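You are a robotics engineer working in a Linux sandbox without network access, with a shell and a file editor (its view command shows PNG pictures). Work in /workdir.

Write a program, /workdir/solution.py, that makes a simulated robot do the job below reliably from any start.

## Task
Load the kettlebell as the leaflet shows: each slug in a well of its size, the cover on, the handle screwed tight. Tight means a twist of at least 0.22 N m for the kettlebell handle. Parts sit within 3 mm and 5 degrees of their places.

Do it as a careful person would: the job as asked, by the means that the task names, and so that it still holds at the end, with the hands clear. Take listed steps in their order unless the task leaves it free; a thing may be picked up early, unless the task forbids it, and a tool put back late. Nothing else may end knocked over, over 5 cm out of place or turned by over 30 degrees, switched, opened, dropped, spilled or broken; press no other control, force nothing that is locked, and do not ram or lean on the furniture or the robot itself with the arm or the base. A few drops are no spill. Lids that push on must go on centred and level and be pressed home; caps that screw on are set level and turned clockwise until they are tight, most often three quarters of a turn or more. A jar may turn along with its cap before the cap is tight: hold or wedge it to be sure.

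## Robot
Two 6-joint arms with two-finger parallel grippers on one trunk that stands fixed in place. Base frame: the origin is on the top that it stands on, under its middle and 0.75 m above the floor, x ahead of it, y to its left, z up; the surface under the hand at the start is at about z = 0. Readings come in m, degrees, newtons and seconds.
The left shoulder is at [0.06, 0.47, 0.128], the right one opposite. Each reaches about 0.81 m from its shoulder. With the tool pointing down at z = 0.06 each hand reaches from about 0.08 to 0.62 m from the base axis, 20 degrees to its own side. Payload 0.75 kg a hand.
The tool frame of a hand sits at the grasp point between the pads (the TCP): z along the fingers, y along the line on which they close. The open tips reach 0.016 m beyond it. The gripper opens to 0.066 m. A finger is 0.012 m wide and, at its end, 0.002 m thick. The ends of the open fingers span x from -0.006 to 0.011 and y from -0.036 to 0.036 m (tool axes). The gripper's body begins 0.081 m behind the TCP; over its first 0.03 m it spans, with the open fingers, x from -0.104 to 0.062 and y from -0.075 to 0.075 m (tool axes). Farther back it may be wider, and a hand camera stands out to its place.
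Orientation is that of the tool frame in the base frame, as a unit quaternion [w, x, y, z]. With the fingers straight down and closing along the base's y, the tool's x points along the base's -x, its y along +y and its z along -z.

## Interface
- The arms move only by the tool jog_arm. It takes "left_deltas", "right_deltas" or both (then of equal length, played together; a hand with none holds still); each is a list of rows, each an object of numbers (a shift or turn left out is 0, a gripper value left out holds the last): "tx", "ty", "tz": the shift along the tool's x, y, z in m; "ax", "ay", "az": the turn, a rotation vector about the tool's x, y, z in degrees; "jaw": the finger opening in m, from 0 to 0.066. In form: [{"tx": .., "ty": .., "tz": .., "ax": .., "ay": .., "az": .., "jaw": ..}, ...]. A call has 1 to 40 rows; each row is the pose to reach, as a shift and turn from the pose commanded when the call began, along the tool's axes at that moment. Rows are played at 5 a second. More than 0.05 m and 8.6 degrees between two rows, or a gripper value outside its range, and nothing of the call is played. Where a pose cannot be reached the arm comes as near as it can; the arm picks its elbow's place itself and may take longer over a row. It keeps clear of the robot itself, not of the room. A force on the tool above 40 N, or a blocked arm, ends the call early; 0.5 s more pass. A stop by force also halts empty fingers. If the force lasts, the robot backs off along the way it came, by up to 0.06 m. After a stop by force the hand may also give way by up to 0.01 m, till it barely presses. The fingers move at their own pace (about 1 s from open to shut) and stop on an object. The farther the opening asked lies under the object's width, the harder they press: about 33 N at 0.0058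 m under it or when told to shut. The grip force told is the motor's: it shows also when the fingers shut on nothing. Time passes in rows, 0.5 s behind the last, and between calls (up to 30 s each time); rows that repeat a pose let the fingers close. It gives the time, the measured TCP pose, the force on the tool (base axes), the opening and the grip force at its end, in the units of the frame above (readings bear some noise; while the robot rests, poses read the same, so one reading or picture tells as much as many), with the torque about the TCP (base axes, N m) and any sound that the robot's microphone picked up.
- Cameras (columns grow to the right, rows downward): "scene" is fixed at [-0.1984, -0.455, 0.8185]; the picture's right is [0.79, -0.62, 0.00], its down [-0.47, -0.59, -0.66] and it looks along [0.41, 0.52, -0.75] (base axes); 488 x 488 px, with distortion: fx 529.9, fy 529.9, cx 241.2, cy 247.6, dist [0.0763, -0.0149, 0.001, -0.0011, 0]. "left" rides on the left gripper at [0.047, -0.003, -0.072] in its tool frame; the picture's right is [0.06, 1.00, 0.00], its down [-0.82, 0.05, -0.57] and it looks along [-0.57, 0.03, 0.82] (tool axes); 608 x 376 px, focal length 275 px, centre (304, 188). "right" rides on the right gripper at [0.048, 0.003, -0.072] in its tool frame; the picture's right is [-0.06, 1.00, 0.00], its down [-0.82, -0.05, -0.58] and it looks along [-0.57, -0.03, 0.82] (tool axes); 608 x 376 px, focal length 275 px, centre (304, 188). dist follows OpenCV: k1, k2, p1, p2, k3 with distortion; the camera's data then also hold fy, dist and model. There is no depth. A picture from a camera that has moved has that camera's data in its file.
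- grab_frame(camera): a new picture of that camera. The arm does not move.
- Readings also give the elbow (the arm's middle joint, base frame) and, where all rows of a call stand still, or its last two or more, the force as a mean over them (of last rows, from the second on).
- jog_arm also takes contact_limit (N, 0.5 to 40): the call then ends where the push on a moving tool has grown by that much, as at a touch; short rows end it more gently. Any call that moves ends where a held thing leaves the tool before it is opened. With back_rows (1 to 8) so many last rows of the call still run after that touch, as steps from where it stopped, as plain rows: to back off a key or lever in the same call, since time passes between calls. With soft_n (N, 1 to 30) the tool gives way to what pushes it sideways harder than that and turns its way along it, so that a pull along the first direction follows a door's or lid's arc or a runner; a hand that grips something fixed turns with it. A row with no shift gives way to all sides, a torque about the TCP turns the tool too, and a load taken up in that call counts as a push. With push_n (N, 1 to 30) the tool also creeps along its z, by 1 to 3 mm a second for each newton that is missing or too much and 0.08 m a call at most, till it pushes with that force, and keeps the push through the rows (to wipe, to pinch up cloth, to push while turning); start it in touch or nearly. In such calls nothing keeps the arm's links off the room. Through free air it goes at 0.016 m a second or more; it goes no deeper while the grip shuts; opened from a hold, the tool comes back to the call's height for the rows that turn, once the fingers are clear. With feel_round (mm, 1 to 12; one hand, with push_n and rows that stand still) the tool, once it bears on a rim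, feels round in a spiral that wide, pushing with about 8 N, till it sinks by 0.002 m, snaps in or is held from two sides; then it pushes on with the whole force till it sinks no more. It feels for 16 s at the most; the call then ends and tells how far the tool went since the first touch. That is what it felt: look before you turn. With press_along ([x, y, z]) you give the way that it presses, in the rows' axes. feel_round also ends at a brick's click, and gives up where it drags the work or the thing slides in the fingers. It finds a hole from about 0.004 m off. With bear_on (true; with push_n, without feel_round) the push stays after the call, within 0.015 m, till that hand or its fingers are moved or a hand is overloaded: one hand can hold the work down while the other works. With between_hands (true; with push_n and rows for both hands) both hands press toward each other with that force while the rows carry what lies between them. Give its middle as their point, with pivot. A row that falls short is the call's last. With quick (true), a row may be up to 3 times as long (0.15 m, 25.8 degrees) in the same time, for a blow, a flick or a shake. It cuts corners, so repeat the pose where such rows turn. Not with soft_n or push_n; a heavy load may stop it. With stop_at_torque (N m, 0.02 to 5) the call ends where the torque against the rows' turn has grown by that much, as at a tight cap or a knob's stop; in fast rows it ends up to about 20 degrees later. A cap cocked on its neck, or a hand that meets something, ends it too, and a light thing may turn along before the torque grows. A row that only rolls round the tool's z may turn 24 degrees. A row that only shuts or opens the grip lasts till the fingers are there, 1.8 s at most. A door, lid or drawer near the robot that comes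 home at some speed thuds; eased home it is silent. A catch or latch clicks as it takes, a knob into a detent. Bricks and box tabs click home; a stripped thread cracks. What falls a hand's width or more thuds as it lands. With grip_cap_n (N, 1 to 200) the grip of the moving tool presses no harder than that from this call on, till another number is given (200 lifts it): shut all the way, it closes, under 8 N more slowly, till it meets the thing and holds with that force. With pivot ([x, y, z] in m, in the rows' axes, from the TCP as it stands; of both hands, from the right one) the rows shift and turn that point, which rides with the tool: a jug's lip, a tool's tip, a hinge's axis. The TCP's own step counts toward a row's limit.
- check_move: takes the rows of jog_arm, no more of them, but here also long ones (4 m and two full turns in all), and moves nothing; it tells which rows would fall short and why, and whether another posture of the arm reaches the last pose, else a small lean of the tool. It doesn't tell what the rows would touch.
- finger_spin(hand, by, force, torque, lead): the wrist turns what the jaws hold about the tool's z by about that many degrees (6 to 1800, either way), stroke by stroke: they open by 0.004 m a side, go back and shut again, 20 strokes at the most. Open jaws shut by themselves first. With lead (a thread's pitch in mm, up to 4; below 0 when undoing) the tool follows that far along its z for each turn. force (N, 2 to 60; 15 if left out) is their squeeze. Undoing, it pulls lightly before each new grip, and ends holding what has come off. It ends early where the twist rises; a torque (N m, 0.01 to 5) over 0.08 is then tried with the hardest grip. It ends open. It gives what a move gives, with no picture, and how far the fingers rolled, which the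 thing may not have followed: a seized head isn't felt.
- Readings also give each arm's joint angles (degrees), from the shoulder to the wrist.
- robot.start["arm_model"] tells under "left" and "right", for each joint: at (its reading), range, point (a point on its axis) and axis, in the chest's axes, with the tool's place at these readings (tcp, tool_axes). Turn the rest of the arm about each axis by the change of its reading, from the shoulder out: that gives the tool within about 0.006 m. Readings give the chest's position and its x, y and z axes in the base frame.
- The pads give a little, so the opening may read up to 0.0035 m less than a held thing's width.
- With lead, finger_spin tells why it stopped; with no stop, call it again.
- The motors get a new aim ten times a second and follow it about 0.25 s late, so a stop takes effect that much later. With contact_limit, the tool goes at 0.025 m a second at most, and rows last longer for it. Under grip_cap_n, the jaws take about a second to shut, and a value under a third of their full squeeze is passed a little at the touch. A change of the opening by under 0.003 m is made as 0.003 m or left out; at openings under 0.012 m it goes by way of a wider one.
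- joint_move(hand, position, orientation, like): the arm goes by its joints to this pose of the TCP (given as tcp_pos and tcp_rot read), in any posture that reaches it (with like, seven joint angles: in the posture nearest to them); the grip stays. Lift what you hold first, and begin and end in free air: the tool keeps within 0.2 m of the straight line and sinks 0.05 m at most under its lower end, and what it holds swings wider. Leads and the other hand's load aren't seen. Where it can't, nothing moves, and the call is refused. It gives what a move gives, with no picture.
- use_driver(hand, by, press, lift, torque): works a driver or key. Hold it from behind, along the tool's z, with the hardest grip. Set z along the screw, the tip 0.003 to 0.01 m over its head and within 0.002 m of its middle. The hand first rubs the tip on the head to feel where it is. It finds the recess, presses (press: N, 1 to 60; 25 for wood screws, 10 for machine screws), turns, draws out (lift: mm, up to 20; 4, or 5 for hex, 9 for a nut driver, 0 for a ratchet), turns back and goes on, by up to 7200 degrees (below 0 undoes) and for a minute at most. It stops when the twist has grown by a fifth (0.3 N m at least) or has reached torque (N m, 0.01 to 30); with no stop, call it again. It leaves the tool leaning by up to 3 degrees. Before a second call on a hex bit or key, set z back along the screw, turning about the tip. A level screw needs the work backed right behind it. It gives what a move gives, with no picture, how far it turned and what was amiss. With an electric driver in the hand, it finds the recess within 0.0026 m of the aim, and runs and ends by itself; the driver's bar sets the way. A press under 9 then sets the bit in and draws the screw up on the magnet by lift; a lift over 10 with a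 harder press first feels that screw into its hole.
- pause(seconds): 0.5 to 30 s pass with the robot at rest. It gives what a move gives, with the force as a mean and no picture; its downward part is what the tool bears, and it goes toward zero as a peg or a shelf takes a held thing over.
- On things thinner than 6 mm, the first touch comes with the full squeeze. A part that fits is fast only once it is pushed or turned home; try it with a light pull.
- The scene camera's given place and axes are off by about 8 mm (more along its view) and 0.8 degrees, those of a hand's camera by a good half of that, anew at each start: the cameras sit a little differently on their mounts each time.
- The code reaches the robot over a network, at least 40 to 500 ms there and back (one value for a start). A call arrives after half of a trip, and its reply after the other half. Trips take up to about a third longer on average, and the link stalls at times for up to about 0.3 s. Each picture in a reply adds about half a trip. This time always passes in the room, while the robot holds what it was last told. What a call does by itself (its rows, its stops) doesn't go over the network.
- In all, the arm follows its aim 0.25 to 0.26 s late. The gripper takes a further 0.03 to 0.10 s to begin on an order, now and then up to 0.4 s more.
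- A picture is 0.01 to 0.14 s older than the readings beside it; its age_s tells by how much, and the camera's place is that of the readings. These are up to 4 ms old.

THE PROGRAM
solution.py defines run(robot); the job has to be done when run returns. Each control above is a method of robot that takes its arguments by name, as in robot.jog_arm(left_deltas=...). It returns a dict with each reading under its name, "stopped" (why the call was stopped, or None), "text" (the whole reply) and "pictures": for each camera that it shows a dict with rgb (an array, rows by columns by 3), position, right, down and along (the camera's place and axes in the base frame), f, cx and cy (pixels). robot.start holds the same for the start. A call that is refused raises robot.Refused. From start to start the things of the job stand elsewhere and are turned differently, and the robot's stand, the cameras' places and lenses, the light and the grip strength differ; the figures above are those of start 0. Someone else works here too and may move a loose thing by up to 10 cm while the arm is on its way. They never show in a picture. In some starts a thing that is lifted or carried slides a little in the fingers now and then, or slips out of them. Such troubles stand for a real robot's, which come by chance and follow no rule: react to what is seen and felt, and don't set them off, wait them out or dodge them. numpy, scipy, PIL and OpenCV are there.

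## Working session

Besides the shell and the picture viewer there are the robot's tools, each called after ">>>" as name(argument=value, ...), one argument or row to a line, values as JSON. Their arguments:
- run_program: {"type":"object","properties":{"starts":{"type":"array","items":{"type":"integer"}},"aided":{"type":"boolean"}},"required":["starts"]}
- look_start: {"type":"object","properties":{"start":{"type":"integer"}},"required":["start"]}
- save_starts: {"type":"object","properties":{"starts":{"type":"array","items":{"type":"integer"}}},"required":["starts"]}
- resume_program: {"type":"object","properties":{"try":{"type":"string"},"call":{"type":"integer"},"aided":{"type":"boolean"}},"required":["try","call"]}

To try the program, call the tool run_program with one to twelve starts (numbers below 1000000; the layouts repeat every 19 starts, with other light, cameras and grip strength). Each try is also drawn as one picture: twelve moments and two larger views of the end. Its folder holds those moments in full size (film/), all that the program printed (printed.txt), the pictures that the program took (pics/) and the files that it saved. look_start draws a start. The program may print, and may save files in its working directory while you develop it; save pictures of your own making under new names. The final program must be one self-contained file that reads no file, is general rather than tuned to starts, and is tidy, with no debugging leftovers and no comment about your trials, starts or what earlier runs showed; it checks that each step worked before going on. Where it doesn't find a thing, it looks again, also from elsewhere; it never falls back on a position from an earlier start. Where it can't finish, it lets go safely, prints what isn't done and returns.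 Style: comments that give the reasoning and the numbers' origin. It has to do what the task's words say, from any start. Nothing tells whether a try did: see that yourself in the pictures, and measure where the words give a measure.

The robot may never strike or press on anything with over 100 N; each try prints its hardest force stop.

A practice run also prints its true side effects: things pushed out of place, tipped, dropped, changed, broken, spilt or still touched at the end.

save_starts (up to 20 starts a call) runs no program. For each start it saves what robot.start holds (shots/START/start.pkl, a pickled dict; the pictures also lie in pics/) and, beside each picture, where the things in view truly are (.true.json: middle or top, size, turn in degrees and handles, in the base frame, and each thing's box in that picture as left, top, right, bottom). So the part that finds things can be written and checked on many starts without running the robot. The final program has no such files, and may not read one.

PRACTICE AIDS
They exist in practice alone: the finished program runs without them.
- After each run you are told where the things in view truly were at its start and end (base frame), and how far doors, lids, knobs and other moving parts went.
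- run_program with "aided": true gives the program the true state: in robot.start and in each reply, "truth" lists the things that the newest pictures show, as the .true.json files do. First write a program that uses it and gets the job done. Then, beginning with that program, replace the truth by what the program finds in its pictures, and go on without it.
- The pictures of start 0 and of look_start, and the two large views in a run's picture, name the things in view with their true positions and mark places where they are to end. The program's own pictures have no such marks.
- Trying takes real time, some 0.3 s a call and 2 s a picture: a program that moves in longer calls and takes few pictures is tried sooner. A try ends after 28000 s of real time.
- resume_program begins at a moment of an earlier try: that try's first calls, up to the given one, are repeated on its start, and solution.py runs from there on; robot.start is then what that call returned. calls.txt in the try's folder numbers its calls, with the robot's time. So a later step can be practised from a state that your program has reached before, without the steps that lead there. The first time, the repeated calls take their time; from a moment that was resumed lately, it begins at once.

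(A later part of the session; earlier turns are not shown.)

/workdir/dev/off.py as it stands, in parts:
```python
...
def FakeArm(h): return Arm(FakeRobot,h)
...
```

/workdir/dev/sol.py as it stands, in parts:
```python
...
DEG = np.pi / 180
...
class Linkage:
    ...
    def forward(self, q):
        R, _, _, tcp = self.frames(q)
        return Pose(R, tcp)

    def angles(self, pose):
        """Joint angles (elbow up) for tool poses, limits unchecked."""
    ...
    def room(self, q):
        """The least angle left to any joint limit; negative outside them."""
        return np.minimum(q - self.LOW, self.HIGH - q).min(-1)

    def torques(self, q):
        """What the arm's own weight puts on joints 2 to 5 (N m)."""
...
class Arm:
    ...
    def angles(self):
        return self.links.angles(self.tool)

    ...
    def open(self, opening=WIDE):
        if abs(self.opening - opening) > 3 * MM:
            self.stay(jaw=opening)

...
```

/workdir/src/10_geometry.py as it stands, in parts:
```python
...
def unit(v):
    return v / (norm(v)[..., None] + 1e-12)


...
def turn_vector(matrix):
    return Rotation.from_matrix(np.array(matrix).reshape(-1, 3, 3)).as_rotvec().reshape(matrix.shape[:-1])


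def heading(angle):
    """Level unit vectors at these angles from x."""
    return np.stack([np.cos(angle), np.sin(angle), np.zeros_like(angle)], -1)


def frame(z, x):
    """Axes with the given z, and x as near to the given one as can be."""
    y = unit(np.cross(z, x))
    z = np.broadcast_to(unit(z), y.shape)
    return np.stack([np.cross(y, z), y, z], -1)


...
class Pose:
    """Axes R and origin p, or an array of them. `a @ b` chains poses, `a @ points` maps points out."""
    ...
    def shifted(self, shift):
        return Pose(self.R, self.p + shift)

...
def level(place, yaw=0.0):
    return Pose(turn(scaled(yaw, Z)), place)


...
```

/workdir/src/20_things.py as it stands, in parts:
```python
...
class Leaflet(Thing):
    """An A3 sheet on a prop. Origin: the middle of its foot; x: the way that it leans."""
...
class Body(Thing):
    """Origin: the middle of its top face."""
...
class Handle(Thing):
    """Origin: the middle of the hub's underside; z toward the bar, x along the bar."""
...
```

View /workdir/start0/pics/000_scene.png

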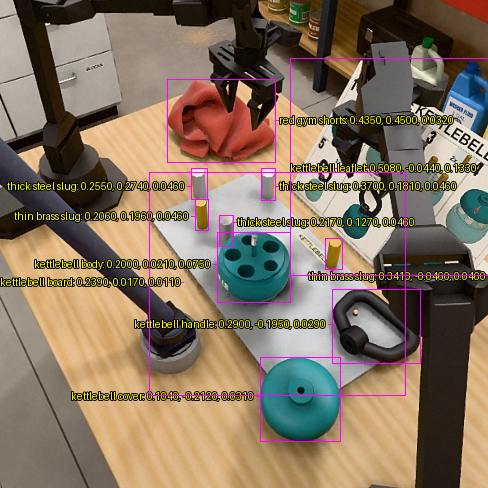

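```bash
cd /workdir && head -c 1500 runs/009_start17/calls.txt; echo; sed -n 52,58p runs/009_start17/calls.txt | cut -c1-400; ls runs/007_start2 runs/006_start2 runs/005_start2 runs/008_start20; cat dev/x1.py; cat dev/a1.py dev/a2.py; cat dev/off.py
```

```text
1 3.4 s jog_arm
2 8.0 s jog_arm
3 8.4 s grab_frame
4 12.7 s jog_arm
5 13.1 s grab_frame
6 16.6 s jog_arm
7 17.0 s grab_frame
8 21.5 s jog_arm
9 21.9 s grab_frame
10 25.8 s jog_arm
11 26.1 s grab_frame
12 28.6 s jog_arm
13 29.0 s grab_frame
14 31.5 s jog_arm
15 31.9 s grab_frame
16 36.3 s jog_arm
17 36.7 s grab_frame
18 42.0 s jog_arm
19 46.4 s jog_arm
20 46.8 s grab_frame
21 51.1 s jog_arm
22 51.5 s grab_frame
23 55.0 s jog_arm
24 55.5 s grab_frame
25 59.9 s jog_arm
26 60.3 s grab_frame
27 64.3 s jog_arm
28 64.7 s grab_frame
29 67.1 s jog_arm
30 67.5 s grab_frame
31 70.0 s jog_arm
32 70.4 s grab_frame
33 74.7 s jog_arm
34 75.0 s grab_frame
35 106.1 s jog_arm
36 106.5 s grab_frame
37 107.9 s jog_arm
38 109.7 s jog_arm
39 111.0 s jog_arm
40 112.3 s jog_arm
41 113.4 s jog_arm
42 114.5 s jog_arm
43 115.5 s jog_arm
44 116.6 s jog_arm
45 117.7 s jog_arm
46 119.2 s jog_arm
47 121.9 s jog_arm
48 122.3 s grab_frame
49 125.5 s jog_arm
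50 127.0 s jog_arm
51 127.4 s grab_frame
52 129.0 s jog_arm
53 130.2 s jog_arm
54 131.3 s jog_arm
55 132.4 s jog_arm
56 133.5 s jog_arm
57 135.6 s jog_arm
58 157.9 s jog_arm
59 159.6 s jog_arm
60 160.9 s jog_arm
61 162.4 s jog_arm
62 164.3 s jog_arm
63 167.0 s jog_arm
64 168.5 s jog_arm
65 168.8 s grab_frame
66 174.8 s jog_arm
67 178.7 s jog_arm
68 179.0 s grab_frame
69 180.7 s jog_arm
70 182.2 s jog_arm
71 183.4 s jog_arm
72 184.6 s jog_arm
73 185.7 s jog_arm
74 186.8 s jog_arm
75 187.9 s jog_arm
76 189.0 s jog_arm
77 190.1 s jog_arm
78 191.6 s jog_arm
7
52 129.0 s jog_arm
53 130.2 s jog_arm
54 131.3 s jog_arm
55 132.4 s jog_arm
56 133.5 s jog_arm
57 135.6 s jog_arm
58 157.9 s jog_arm
runs/005_start2:
calls.txt
film.png
log.pkl
mot.pkl
printed.txt
solution.py

runs/006_start2:
calls.txt
film
film.png
pics
printed.txt
solution.py

runs/007_start2:
calls.txt
film
film.png
log.pkl
pics
printed.txt
solution.py

runs/008_start20:
calib.pkl
calls.txt
film
film.png
pics
printed.txt
solution.py
survey.pkl
from sol import *
import pickle
def goq(a,q1,**k):
    q0=a.links.angles(a.command); P=a.links.forward(np.linspace(q0,q1,50)); s=P[:-1].step_to(P[1:])
    n=int(max(norm(s[:,:3]).max()/Arm.ROW[0],norm(s[:,3:]).max()/Arm.ROW[1])*49)+1
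    return a.play(a.links.forward(np.linspace(q0,q1,n+1)[1:]),**k)
def run(robot):
    L,R=Arm(robot,'left'),Arm(robot,'right'); log=[]; pics=[]
    rng=np.random.default_rng(0)
    goq(R,Arm.PARKED)
    def rec(tag,tq): log.append(dict(tag=tag,target=tq,cmd=L.links.angles(L.command),q=L.q,F=L.force,T=L.torque,M=L.reply.get('left_mean force'),t=L.reply['time_s']))
    band=np.array([0.3,0.9,-0.6,0.5,-0.5,0.5])*DEG
    for k in range(24):
        q=np.array([55,15,70,0,85,0])*DEG+rng.uniform(-1,1,6)*np.array([15,6,6,20,15,30])*DEG
        while not 0.18<L.links.forward(q).p[2] or L.links.forward(q).p[0]>0.38: q=np.array([55,15,70,0,85,0])*DEG+rng.uniform(-1,1,6)*np.array([15,6,6,20,15,30])*DEG
        goq(L,q); rec('arrive',q)
        m=k%4
        if m==0:
            for i in range(5):
                L.play(L.links.forward((L.links.angles(L.command)+q-L.q)[None])); rec('int%d'%i,q)
        else:
            w={1:np.repeat([1.6,-1.4,1.2,-1.0,0.8,-0.6,0.45,-0.3,0],2),2:np.r_[np.linspace(2,0,20)*(-1)**np.arange(20),0],3:np.repeat(np.linspace(1.6,0,20)*(-1)**np.arange(20),2)}[m]
            L.play(L.links.forward(q+scaled(w,band))); rec('dith%d'%m,q)
            L.play(L.links.forward(2*q-L.q+scaled(w,band))); rec('dith%db'%m,q)
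    # the right camera looks at the left hand
    goq(L,L.links.angles(Pose(frame(-Z,-X),[0.27,0.1,0.2])))
    goq(R,R.links.angles(Pose(frame(np.array([-0.25,0.75,-0.35]),Z+X),[0.31,-0.13,0.32])))
    for yaw,jaw in ((0,0.066),(-90,0.066),(-180,0.03)):
        goq(L,L.links.angles(Pose(turn(yaw*DEG*Z)@frame(-Z,-X),[0.27,0.1,0.2])),jaw=jaw)
        pics.append((L.q,L.opening,robot.grab_frame(camera='right')['pictures']['right']))
    goq(R,Arm.PARKED)
    # contact behaviour on the bare table
    P=Pose(turn(-60*DEG*Z)@frame(-Z,-X),[0.1,0.12,0.2]); goq(L,L.links.angles(P),jaw=0.01)
    def line(z0,z1,n,**k): return L.play(P.shifted(scaled(np.linspace(z0,z1,n+1)[1:]-0.2,Z)),**k)
    def show(tag): print(tag,np.round((L.read.p-P.p+0.2*Z)/MM,1),L.force,L.reply['stopped'],'|',[l for l in L.reply['text'].split('\n') if not l.startswith(('left','right','chest'))])
    def rel(dz,n,**k): return L.play(L.command.shifted(scaled(np.linspace(0,dz,n+1)[1:],Z)),**k)
    line(0.2,0.04,8); show('hover')
    line(0.04,0.0,10,contact_limit=6); show('contact')
    rel(0,2); show('still'); rel(0.03,3); show('up30'); rel(-0.025,3); show('down25')
    rel(0,15,push_n=8); show('push'); rel(0,2); show('still'); rel(0.03,3); show('up30'); rel(-0.025,3); show('down25')
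    rel(0,10,push_n=8,feel_round=3); show('feel'); rel(0,2); show('still'); rel(0.03,3); show('up30')
    pickle.dump((log,pics),open('log.pkl','wb'))
from off import *
log,pics=pickle.load(open('/workdir/runs/007_start2/log.pkl','rb')); L=FakeArm('left'); R=FakeArm('right')
import collections
D=collections.defaultdict(list)
for l in log: D[l['tag']].append(np.r_[(l['q']-l['target'])/DEG,(L.links.forward(l['q']).p-L.links.forward(l['target']).p)/MM])
for k,v in D.items(): v=np.array(v); print(k,len(v),'mean',v.mean(0),'sd',v.std(0))
# lag vs J^T F
A=[];B=[]
for l in log:
    q=l['q']; P=L.links.forward(q); Q=L.links.forward(q+1e-5*np.eye(6)); Jp=(Q.p-P.p)/1e-5; Jr=turn_vector(Q.R@P.R.T)/1e-5
    A.append(Jp@l['F']+Jr@l['T']); B.append((l['q']-l['cmd'])/DEG)
A=np.array(A);B=np.array(B)
for j in range(6):
    c=np.polyfit(A[:,j],B[:,j],1); print(j,c,'res',np.std(B[:,j]-np.polyval(c,A[:,j])).round(2),'lag sd',B[:,j].std().round(2),'max',np.abs(B[:,j]).max().round(2),'kp Nm/deg',np.polyfit(B[:,j],A[:,j],1))
from off import *
log,pics=pickle.load(open('/workdir/runs/007_start2/log.pkl','rb'))
arms,views,T=load5('005_start2')
for a in arms.values(): find_mount(a,[v for v in views if v.arm is a])
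body,board,f=calibrate(views); ims=[]
for k,(q,o,p) in enumerate(pics):
    v=View(arms['right'],p,0.066); tool=arms['left'].links.true_pose(q); im=draw(v,[],scale=2,gamma=0.5)
    ax=Y if k==1 else X
    for z in np.arange(-0.24,0.021,0.02):
        for x in np.arange(-0.12,0.121,0.02):
            u=v.project(tool@(x*ax+z*Z)[None])[0][0]*2; cv2.circle(im,tuple(u.astype(int)),2,(0,0,255) if abs(x)<1e-6 or abs(z*10-round(z*10))<1e-6 else (0,255,0),-1)
    ims.append(im)
tile(ims,2,'/workdir/v/a.png')
import sys; sys.path.insert(0,'/workdir/dev')
from sol import *
import pickle,time
np.set_printoptions(precision=2,suppress=True,linewidth=180)
START=pickle.load(open('/workdir/shots/0/start.pkl','rb'))
class FakeRobot: start=START
def FakeArm(h): return Arm(FakeRobot,h)
def draw(view,things,solids=(),scale=2,crop=None,gamma=0.7):
    im=cv2.resize((255*(np.clip(view.rgb,0,255)/255)**gamma).astype(np.uint8)[...,::-1],None,fx=scale,fy=scale,interpolation=cv2.INTER_CUBIC)
    allp=[]
    for t in things:
        e=Edges(t,view,list(things)+list(solids),2); u,_=view.project(t.pose@e.local); m=e.matched(); allp.append(u)
        for p,k in zip(u,m): cv2.circle(im,tuple(np.round((p*scale-0.5)*4).astype(int)),4,(0,255,0) if k else (0,0,255),-1,cv2.LINE_AA,2)
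    if crop:
        u=np.vstack(allp); c=((u.min(0)+u.max(0))/2*scale) if len(u) else np.array([100,100])
        im=cv2.getRectSubPix(im,(crop,crop),(float(round(c[0])),float(round(c[1]))))
    return im
def tile(ims,cols,out):
    h=max(i.shape[0] for i in ims); w=max(i.shape[1] for i in ims); S=np.zeros((((len(ims)-1)//cols+1)*h,cols*w,3),np.uint8)
    for k,i in enumerate(ims): S[k//cols*h:k//cols*h+i.shape[0],k%cols*w:k%cols*w+i.shape[1]]=i
    cv2.imwrite(out,S)
def load5(run):
    log=pickle.load(open(f'/workdir/runs/{run}/log.pkl','rb')); arms={h:FakeArm(h) for h in ('left','right')}
    views=[View(arms[l['hand']],l['pic'],l['read'][l['hand']+'_opening']) for l in log[1:] if l['read'][l['hand']+'_opening']>0.01]
    return arms,views,log[0]['truth']
import glob,os
def survey(run):
    """calibrated views of a saved survey (calibration cached)"""
    d=glob.glob(f'/workdir/runs/{run}')[0]; start,log,g=pickle.load(open(d+'/survey.pkl','rb'))
    class Rb: pass
    Rb.start=start; arms={h:Arm(Rb,h) for h in ('left','right')}
    views=[View(arms[l['hand']],l['pic'],l['opening']) for l in log]
    T={}
    for l in log+[start,g]:
        for t in l.get('truth') or []: T[t['name'],tuple(np.round(t['centre'],2))]=t
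    T=list(T.values())
    if os.path.exists(d+'/calib.pkl'):
        A,W,bp,op=pickle.load(open(d+'/calib.pkl','rb'))
        for h,(m,e) in A.items(): arms[h].mount,arms[h].links.error=m,e
        for v,w in zip(views,W): v.wobble=w; v.place(); v.mask_fingers()
        body,board=Body(bp),Board(op)
    else:
        for a in arms.values(): find_mount(a,[v for v in views if v.arm is a])
        body,board,f=calibrate(views); print(run,agreement(f,body),agreement(f,board))
        pickle.dump(({h:(a.mount,a.links.error) for h,a in arms.items()},[v.wobble for v in views],body.pose,board.pose),open(d+'/calib.pkl','wb'))
    return arms,views,T,body,board
RUNS=[os.path.basename(os.path.dirname(p)) for p in sorted(glob.glob('/workdir/runs/*/survey.pkl'))]
def gauge(T,body):
    b=[t for t in T if t['name']=='kettlebell body'][0]
    return body.pose@level(np.r_[b['centre'][:2],Body.HEIGHT],b['yaw']*DEG).inverse()
PAL=np.array([[255,0,255],[0,0,0],[160,160,0],[200,200,200],[120,180,220],[0,220,255],[0,0,255]],np.uint8)
def greys(arms,views,board):
    for a in arms.values(): a.grey=board_colour(board,[v for v in views if v.arm is a])
```

```bash
cd /workdir/dev && OMP_NUM_THREADS=1 python3 a1.py; cat > a3.py <<'EOF'
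from off import *
log,pics=pickle.load(open('/workdir/runs/007_start2/log.pkl','rb')); L=FakeArm('left')
prev=None
for l in log[:40]:
    q=l['q']; P=L.links.forward(q); Q=L.links.forward(q+1e-5*np.eye(6)); Jp=(Q.p-P.p)/1e-5; Jr=turn_vector(Q.R@P.R.T)/1e-5
    A=Jp@l['F']+Jr@l['T']
    if prev: print(f"{l['tag']:7s}",'dcmd',(l['cmd']-prev['cmd'])[:3]/DEG,'dq',(q-prev['q'])[:3]/DEG,'lead',(l['cmd']-q)/DEG,'tau',A[:3],'g',L.links.torques(q)[:2])
    prev=l
EOF
OMP_NUM_THREADS=1 python3 a3.py
```

```text
arrive 24 mean [ 0.25  0.35  0.04 -0.49  0.02  0.19 -0.09 -0.84 -3.44] sd [0.16 0.88 0.59 0.35 0.36 0.33 1.66 2.49 6.83]
int0 6 mean [ 0.05  0.11  0.11 -0.17  0.03 -0.02  0.02  0.27 -1.47] sd [0.07 0.18 0.16 0.09 0.19 0.18 0.44 0.42 2.08]
int1 6 mean [-0.01  0.15  0.08 -0.02 -0.05 -0.02  0.14 -0.03 -1.67] sd [0.05 0.17 0.32 0.11 0.29 0.16 0.39 0.54 2.01]
int2 6 mean [-0.01  0.2  -0.1  -0.    0.09 -0.03  0.19 -0.16 -0.98] sd [0.05 0.14 0.29 0.1  0.16 0.13 0.59 0.77 2.09]
int3 6 mean [-0.05  0.15 -0.12  0.12  0.04 -0.06  0.17 -0.43 -0.48] sd [0.07 0.12 0.29 0.12 0.15 0.13 0.69 0.44 1.97]
int4 6 mean [-0.04  0.15 -0.04  0.12 -0.1  -0.03  0.27 -0.66 -0.8 ] sd [0.08 0.09 0.38 0.08 0.48 0.17 0.85 0.86 2.45]
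dith1 6 mean [ 0.25  0.62  0.14 -0.55 -0.05  0.31  0.25 -0.51 -5.7 ] sd [0.1  0.1  0.21 0.06 0.09 0.18 0.83 0.6  1.05]
dith1b 6 mean [-0.03 -0.08  0.01  0.02 -0.09 -0.13  0.19 -0.1   0.45] sd [0.07 0.21 0.29 0.08 0.12 0.19 0.63 0.97 0.84]
dith2 6 mean [ 0.22  0.72  0.09 -0.55  0.08  0.31  0.44 -0.7  -6.75] sd [0.09 0.1  0.19 0.2  0.1  0.12 0.57 0.57 1.  ]
dith2b 6 mean [-0.03  0.12  0.02  0.11  0.02 -0.04  0.03 -0.07 -1.07] sd [0.14 0.23 0.26 0.22 0.22 0.25 0.95 0.43 1.87]
dith3 6 mean [ 0.28  0.63 -0.   -0.55  0.06  0.25  0.15 -1.18 -5.22] sd [0.19 0.13 0.22 0.2  0.15 0.06 1.04 0.93 1.64]
dith3b 6 mean [ 0.01 -0.02  0.09  0.01  0.01 -0.01 -0.24  0.22 -0.49] sd [0.13 0.08 0.28 0.19 0.25 0.2  0.51 0.72 1.88]
0 [0.08 0.25] res 0.13 lag sd 0.14 max 0.57 kp Nm/deg [ 0.35 -0.08]
1 [0.12 0.41] res 0.61 lag sd 0.62 max 1.88 kp Nm/deg [0.18 0.13]
2 [0.22 0.07] res 0.31 lag sd 0.42 max 1.15 kp Nm/deg [ 2.15 -0.04]
3 [ 0.19 -0.53] res 0.24 lag sd 0.24 max 1.24 kp Nm/deg [0.05 0.02]
4 [0.08 0.06] res 0.3 lag sd 0.3 max 1.0 kp Nm/deg [0.6  0.05]
5 [1.82 0.23] res 0.22 lag sd 0.23 max 0.68 kp Nm/deg [ 0.01 -0.  ]
int0    dcmd [-0.28  0.43 -0.6 ] dq [-0.22  0.5  -0.59] lead [-0.33  0.35 -0.61  0.31 -0.45 -0.4 ] tau [-0.09  0.84  2.31] g [5.34 3.14]
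int1    dcmd [-0.06 -0.08 -0.01] dq [-0.07  0.06 -0.23] lead [-0.32  0.22 -0.39  0.38 -0.66 -0.14] tau [-0.31  1.1   2.23] g [5.35 3.14]
int2    dcmd [ 0.01 -0.13  0.22] dq [ 0.05 -0.02  0.03] lead [-0.36  0.1  -0.2   0.36 -0.64  0.02] tau [-0.28  0.33  1.41] g [5.35 3.14]
int3    dcmd [-0.04 -0.12  0.19] dq [0. 0. 0.] lead [-0.4  -0.02 -0.01  0.34 -0.62  0.17] tau [-0.13  0.1   1.15] g [5.35 3.14]
int4    dcmd [-0.04 -0.12  0.19] dq [-0.19 -0.08  0.1 ] lead [-0.25 -0.06  0.08  0.22 -0.35  0.08] tau [ 0.37 -0.28  0.16] g [5.34 3.15]
arrive  dcmd [-0.51  5.54  6.04] dq [-0.43  5.03  5.68] lead [-0.33  0.46  0.44  0.9   0.19 -0.43] tau [ 0.2  -0.78 -0.76] g [5.76 3.13]
dith1   dcmd [0. 0. 0.] dq [-0.13  1.21  0.57] lead [-0.2  -0.75 -0.13  0.57  0.08 -0.16] tau [-0.11  0.58  0.08] g [5.84 3.11]
dith1b  dcmd [-0.2  -0.75 -0.13] dq [-0.25 -1.04 -0.05] lead [-0.15 -0.47 -0.21  0.62  0.23 -0.24] tau [0.18 0.53 0.85] g [5.77 3.12]
arrive  dcmd [ 7.72 -7.6   2.36] dq [ 7.63 -6.94  2.03] lead [-0.06 -1.12  0.12  0.01  0.31  0.12] tau [-0.03 -0.28 -2.  ] g [5.18 3.14]
dith2   dcmd [0. 0. 0.] dq [ 0.16 -0.45  0.2 ] lead [-0.22 -0.67 -0.07  0.54 -0.07 -0.26] tau [0.02 0.5  0.48] g [5.13 3.13]
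dith2b  dcmd [-0.22 -0.67 -0.07] dq [-0.01 -0.49 -0.16] lead [-0.43 -0.85  0.01  0.51 -0.42 -0.63] tau [0.17 0.79 0.66] g [5.09 3.13]
arrive  dcmd [-7.04  4.87  3.29] dq [-7.02  3.68  2.78] lead [-0.45  0.34  0.51  1.24 -0.24 -0.04] tau [-0.13 -0.92 -0.87] g [5.44 3.15]
dith3   dcmd [0. 0. 0.] dq [-0.23  0.76  0.51] lead [-0.22 -0.42  0.01  0.68 -0.   -0.25] tau [ 0.15 -0.09 -0.24] g [5.49 3.14]
dith3b  dcmd [-0.22 -0.42  0.01] dq [-0.18 -0.36  0.28] lead [-0.25 -0.48 -0.26  0.59  0.36 -0.23] tau [-0.17  0.4   0.17] g [5.47 3.15]
arrive  dcmd [  2.41   0.48 -10.35] dq [  2.37   0.01 -10.29] lead [-0.21 -0.01 -0.33  0.51 -0.41 -0.57] tau [-0.22  0.49  1.86] g [5.55 3.23]
int0    dcmd [-0.21 -0.01 -0.33] dq [-0.12 -0.01 -0.17] lead [-0.31 -0.01 -0.49  0.68 -0.19 -0.35] tau [0.39 0.91 1.89] g [5.56 3.24]
int1    dcmd [-0.09 -0.   -0.16] dq [ 0.    0.   -0.03] lead [-0.4  -0.02 -0.63  0.86  0.01 -0.14] tau [0.33 1.12 1.93] g [5.56 3.24]
int2    dcmd [-0.09 -0.01 -0.14] dq [-0.17 -0.07 -0.42] lead [-0.32  0.04 -0.34  0.71  0.14 -0.17] tau [-0.1   1.18  2.38] g [5.55 3.24]
int3    dcmd [0.08 0.06 0.28] dq [ 0.01 -0.01 -0.01] lead [-0.26  0.1  -0.05  0.56  0.26 -0.21] tau [ 0.04 -0.42 -0.29] g [5.55 3.24]
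int4    dcmd [0.07 0.07 0.29] dq [-0.03  0.12 -0.17] lead [-0.16  0.05  0.42  0.37 -0.04 -0.27] tau [-0.16 -0.85 -0.52] g [5.56 3.23]
arrive  dcmd [-2.57 -0.72  3.13] dq [-2.4  -0.11  3.42] lead [-0.33 -0.56  0.12  0.7  -0.14  0.16] tau [-0.12 -0.48 -1.75] g [5.63 3.32]
dith1   dcmd [0. 0. 0.] dq [-0.17  0.14 -0.09] lead [-0.16 -0.7   0.22  0.55  0.06 -0.26] tau [-0.47 -0.37 -0.81] g [5.64 3.32]
dith1b  dcmd [-0.16 -0.7   0.22] dq [-0.18 -1.01  0.73] lead [-0.14 -0.38 -0.29  0.5   0.08 -0.03] tau [ 0.08 -0.02  0.09] g [5.56 3.32]
arrive  dcmd [-7.58 -1.56  0.49] dq [-7.31 -0.56  0.06] lead [-0.41 -1.38  0.13  0.38  0.16 -0.53] tau [-0.42  0.17 -1.41] g [5.51 3.32]
dith2   dcmd [0. 0. 0.] dq [-0.19 -0.45 -0.09] lead [-0.23 -0.93  0.23  0.68 -0.27 -0.29] tau [-0.36  0.16 -0.33] g [5.46 3.32]
dith2b  dcmd [-0.23 -0.93  0.23] dq [-0.33 -1.23  0.64] lead [-0.12 -0.63 -0.19  0.37 -0.08  0.  ] tau [0.12 0.84 1.24] g [5.36 3.32]
arrive  dcmd [ 2.28  1.5  -4.54] dq [ 2.19  0.31 -3.9 ] lead [-0.03  0.57 -0.82  0.05  0.39  0.36] tau [-0.05  1.42  2.78] g [5.37 3.3 ]
dith3   dcmd [0. 0. 0.] dq [ 0.14  1.29 -1.05] lead [-0.17 -0.72  0.22  0.23 -0.17 -0.2 ] tau [ 0.35 -0.99 -1.47] g [5.48 3.3 ]
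dith3b  dcmd [-0.17 -0.72  0.22] dq [ 0.03 -0.69  0.64] lead [-0.36 -0.75 -0.19  0.62  0.04 -0.42] tau [-0.01  0.99  1.38] g [5.42 3.3 ]
arrive  dcmd [1.24 9.79 4.69] dq [0.88 8.63 3.74] lead [-0.    0.41  0.75  0.15 -0.28  0.04] tau [-0.11 -0.35 -0.42] g [6.03 3.17]
int0    dcmd [-0.    0.41  0.75] dq [0.05 0.51 0.73] lead [-0.05  0.31  0.77  0.37 -0.62 -0.13] tau [ 0.31 -1.24 -1.1 ] g [6.05 3.15]
int1    dcmd [-0.05 -0.1   0.02] dq [-0.06 -0.    0.52] lead [-0.04  0.21  0.27  0.49 -0.05 -0.28] tau [ 0.34 -0.58 -0.97] g [6.06 3.16]
int2    dcmd [ 0.01 -0.1  -0.5 ] dq [ 0.08  0.08 -0.07] lead [-0.11  0.03 -0.15  0.56 -0.03 -0.24] tau [-0.55  1.29  2.39] g [6.06 3.15]
int3    dcmd [-0.07 -0.18 -0.43] dq [-0.03 -0.05 -0.18] lead [-0.16 -0.1  -0.4   0.38 -0.01 -0.06] tau [-0.03  0.86  2.22] g [6.06 3.15]
int4    dcmd [-0.04 -0.13 -0.25] dq [ 0.01  0.05 -0.16] lead [-0.21 -0.28 -0.48  0.2  -0.11 -0.23] tau [0.19 0.93 1.86] g [6.06 3.15]
arrive  dcmd [15.42 -5.83  3.49] dq [15.11 -4.24  2.51] lead [ 0.1  -1.88  0.5   0.62 -0.16 -0.52] tau [-0.08 -0.52 -2.27] g [5.75 3.2 ]
dith1   dcmd [0. 0. 0.] dq [ 0.48 -1.3   0.95] lead [-0.38 -0.58 -0.45  0.62  0.14 -0.59] tau [-0.1   1.38  2.07] g [5.65 3.2 ]
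dith1b  dcmd [-0.38 -0.58 -0.45] dq [-0.52 -0.48 -0.81] lead [-0.24 -0.68 -0.09  0.47  0.1  -0.13] tau [-0.22 -0.51 -1.1 ] g [5.61 3.21]
arrive  dcmd [-15.65   3.87  -0.11] dq [-15.57   2.84  -0.06] lead [-0.32  0.35 -0.14  0.85 -0.18 -0.23] tau [-0.   -0.82 -0.26] g [5.95 3.31]
```

View /workdir/runs/009_start17/d0184_br0.jpg

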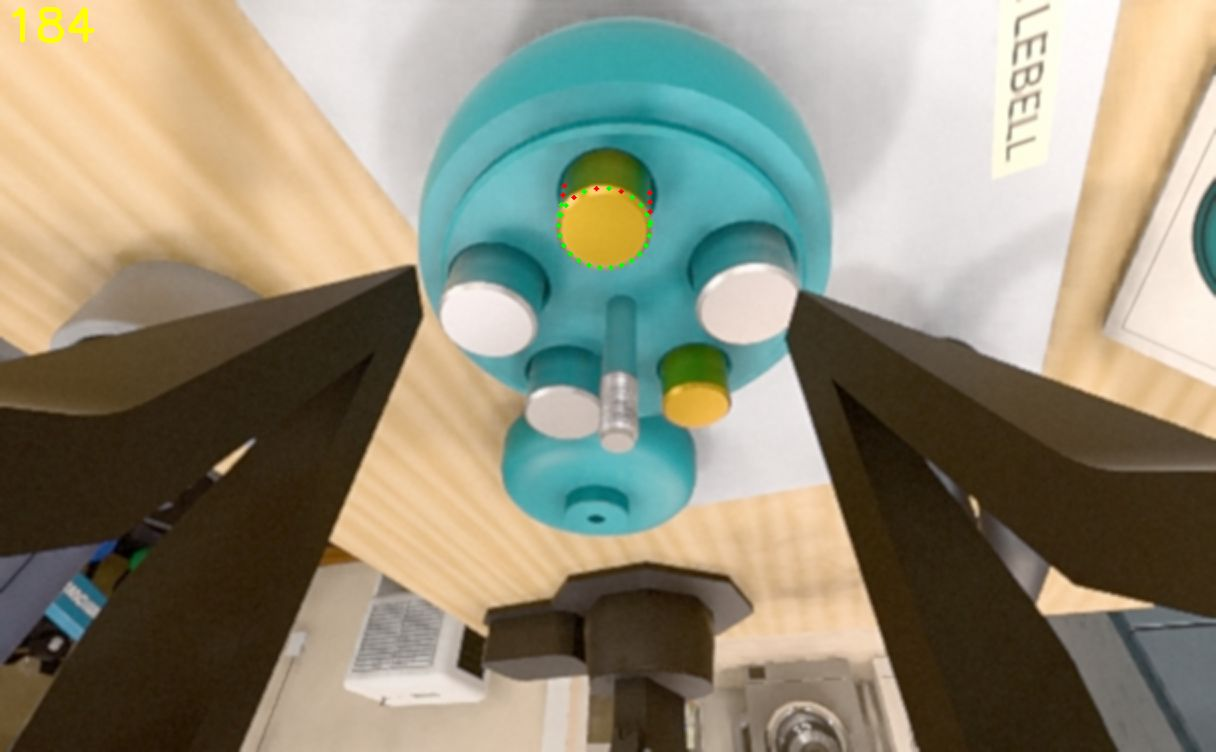

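View /workdir/runs/009_start17/d0110_bo0.jpg

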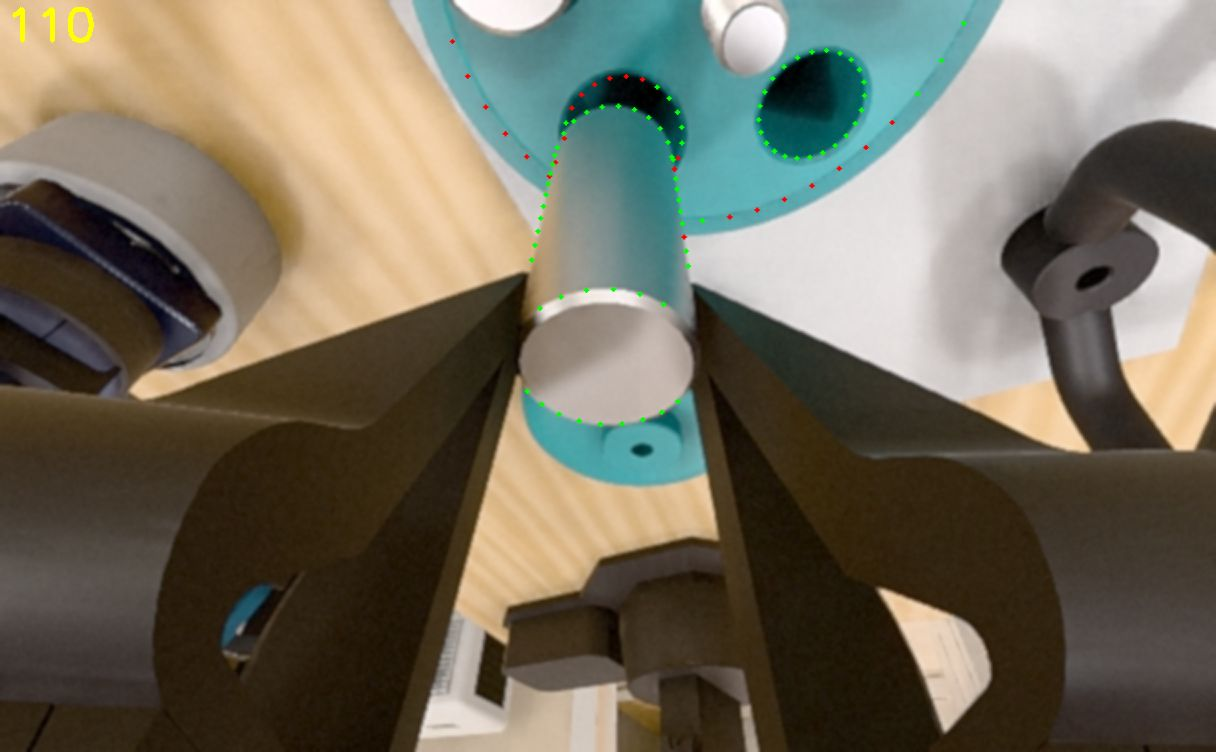

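```bash
cd /workdir/dev && cat > t6.py <<'EOF'
from off import *
import json
L,R=FakeArm('left'),FakeArm('right')
for s in range(19):
    T=json.load(open(glob.glob(f'/workdir/shots/{s}/pics/*scene*.true.json')[0]))['things']; T={t['name']:t for t in T}
    b=T.get('kettlebell body'); lf=T['kettlebell leaflet']
    if not b: continue
    body=Body(level(np.r_[b['centre'][:2],Body.HEIGHT])); yaw=(lf['yaw']+90)*DEG
    leaf=Leaflet(level(np.r_[lf['centre'][:2],0]-0.096*heading(yaw),yaw))
    h=Handle(body.pose.shifted(0.0405*Z)); out=[]
    for A in (L,R):
        # least lean toward own shoulder for handle at seat / +45 mm
        to=unit((A.links.shoulder-body.pose.p)*[1,1,0]); res=[]
        for dz in (0,0.012,0.045):
            for lean in range(0,40):
                z=-(np.cos(lean*DEG)*Z+np.sin(lean*DEG)*to); P=Pose(frame(z,to),h.pose@(Handle.BAR*Z)+dz*Z)
                q=A.links.angles(P)
                if A.links.room(q)>0: break
            res.append(lean)
        out.append((res,np.round(q/DEG).astype(int).tolist()))
    print(s,b['centre'][:2],'leaf',leaf.pose.p[:2],out)
EOF
OMP_NUM_THREADS=1 python3 t6.py; python3 -c "
import pickle;s=pickle.load(open('/workdir/shots/0/start.pkl','rb'));print(s['arm_model']['left']['range'])"
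```

```text
0 [0.2, 0.021] leaf [ 0.41 -0.04] [([0, 0, 0], [73, 28, 40, 0, 112, 0]), ([1, 3, 9], [74, 31, 35, 0, 105, 0])]
1 [0.223, 0.0] leaf [ 0.43 -0.02] [([0, 0, 6], [71, 30, 36, 0, 108, 0]), ([0, 0, 6], [71, 30, 36, 0, 108, 0])]
2 [0.333, 0.02] leaf [0.53 0.02] [([6, 8, 13], [59, 31, 35, 0, 101, 0]), ([15, 17, 22], [61, 32, 36, 0, 90, 0])]
3 [0.322, -0.01] leaf [ 0.47 -0.03] [([11, 13, 19], [61, 30, 38, 0, 93, 0]), ([7, 9, 14], [60, 31, 36, 0, 99, 0])]
4 [0.259, 0.044] leaf [ 0.41 -0.03] [([0, 0, 0], [65, 28, 40, 0, 112, 0]), ([12, 14, 20], [69, 31, 37, 0, 92, 0])]
5 [0.295, -0.007] leaf [ 0.53 -0.03] [([7, 9, 15], [64, 30, 37, 0, 98, 0]), ([4, 6, 12], [63, 30, 37, 0, 101, 0])]
6 [0.185, -0.034] leaf [ 0.39 -0.04] [([4, 6, 12], [76, 30, 37, 0, 101, 0]), ([0, 0, 0], [74, 22, 49, 0, 109, 0])]
7 [0.324, -0.036] leaf [ 0.44 -0.04] [([17, 19, 24], [62, 33, 35, 0, 88, 0]), ([1, 3, 9], [59, 30, 37, 0, 104, 0])]
8 [0.211, -0.063] leaf [ 0.42 -0.08] [([13, 15, 20], [74, 32, 36, 0, 93, 0]), ([0, 0, 0], [70, 17, 57, 0, 106, 0])]
9 [0.242, 0.016] leaf [0.38 0.03] [([0, 0, 4], [68, 30, 37, 0, 109, 0]), ([4, 6, 12], [69, 30, 37, 0, 101, 0])]
10 [0.186, 0.0] leaf [ 0.39 -0.02] [([0, 0, 3], [75, 30, 36, 0, 111, 0]), ([0, 0, 3], [75, 30, 36, 0, 111, 0])]
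11 [0.292, 0.001] leaf [ 0.5 -0. ] [([5, 7, 13], [64, 30, 37, 0, 100, 0]), ([5, 7, 13], [64, 31, 36, 0, 100, 0])]
12 [0.318, -0.119] leaf [ 0.45 -0.13] [([36, 37, 39], [66, 41, 25, 0, 75, 0]), ([0, 0, 0], [54, 18, 56, 0, 106, 0])]
13 [0.21, 0.009] leaf [ 0.41 -0.01] [([0, 0, 2], [72, 31, 35, 0, 112, 0]), ([0, 1, 7], [73, 30, 36, 0, 107, 0])]
14 [0.188, -0.019] leaf [ 0.4  -0.03] [([0, 2, 8], [75, 30, 36, 0, 106, 0]), ([0, 0, 0], [74, 27, 41, 0, 112, 0])]
15 [0.191, -0.013] leaf [ 0.4  -0.02] [([0, 1, 7], [75, 30, 37, 0, 106, 0]), ([0, 0, 0], [74, 30, 37, 0, 114, 0])]
16 [0.297, 0.056] leaf [0.42 0.05] [([0, 0, 0], [60, 30, 36, 0, 114, 0]), ([19, 21, 26], [66, 32, 37, 0, 85, 0])]
17 [0.246, -0.015] leaf [0.46 0.01] [([4, 6, 12], [69, 30, 37, 0, 101, 0]), ([0, 0, 4], [68, 31, 35, 0, 110, 0])]
18 [0.211, -0.051] leaf [ 0.41 -0.03] [([10, 12, 17], [74, 32, 35, 0, 96, 0]), ([0, 0, 0], [70, 20, 52, 0, 107, 0])]
[[-175.0, 175.0], [-104.0, 70.0], [0.0, 0.0], [2.0, 178.0], [-175.0, 175.0], [-105.0, 126.0], [-175.0, 175.0]]
```

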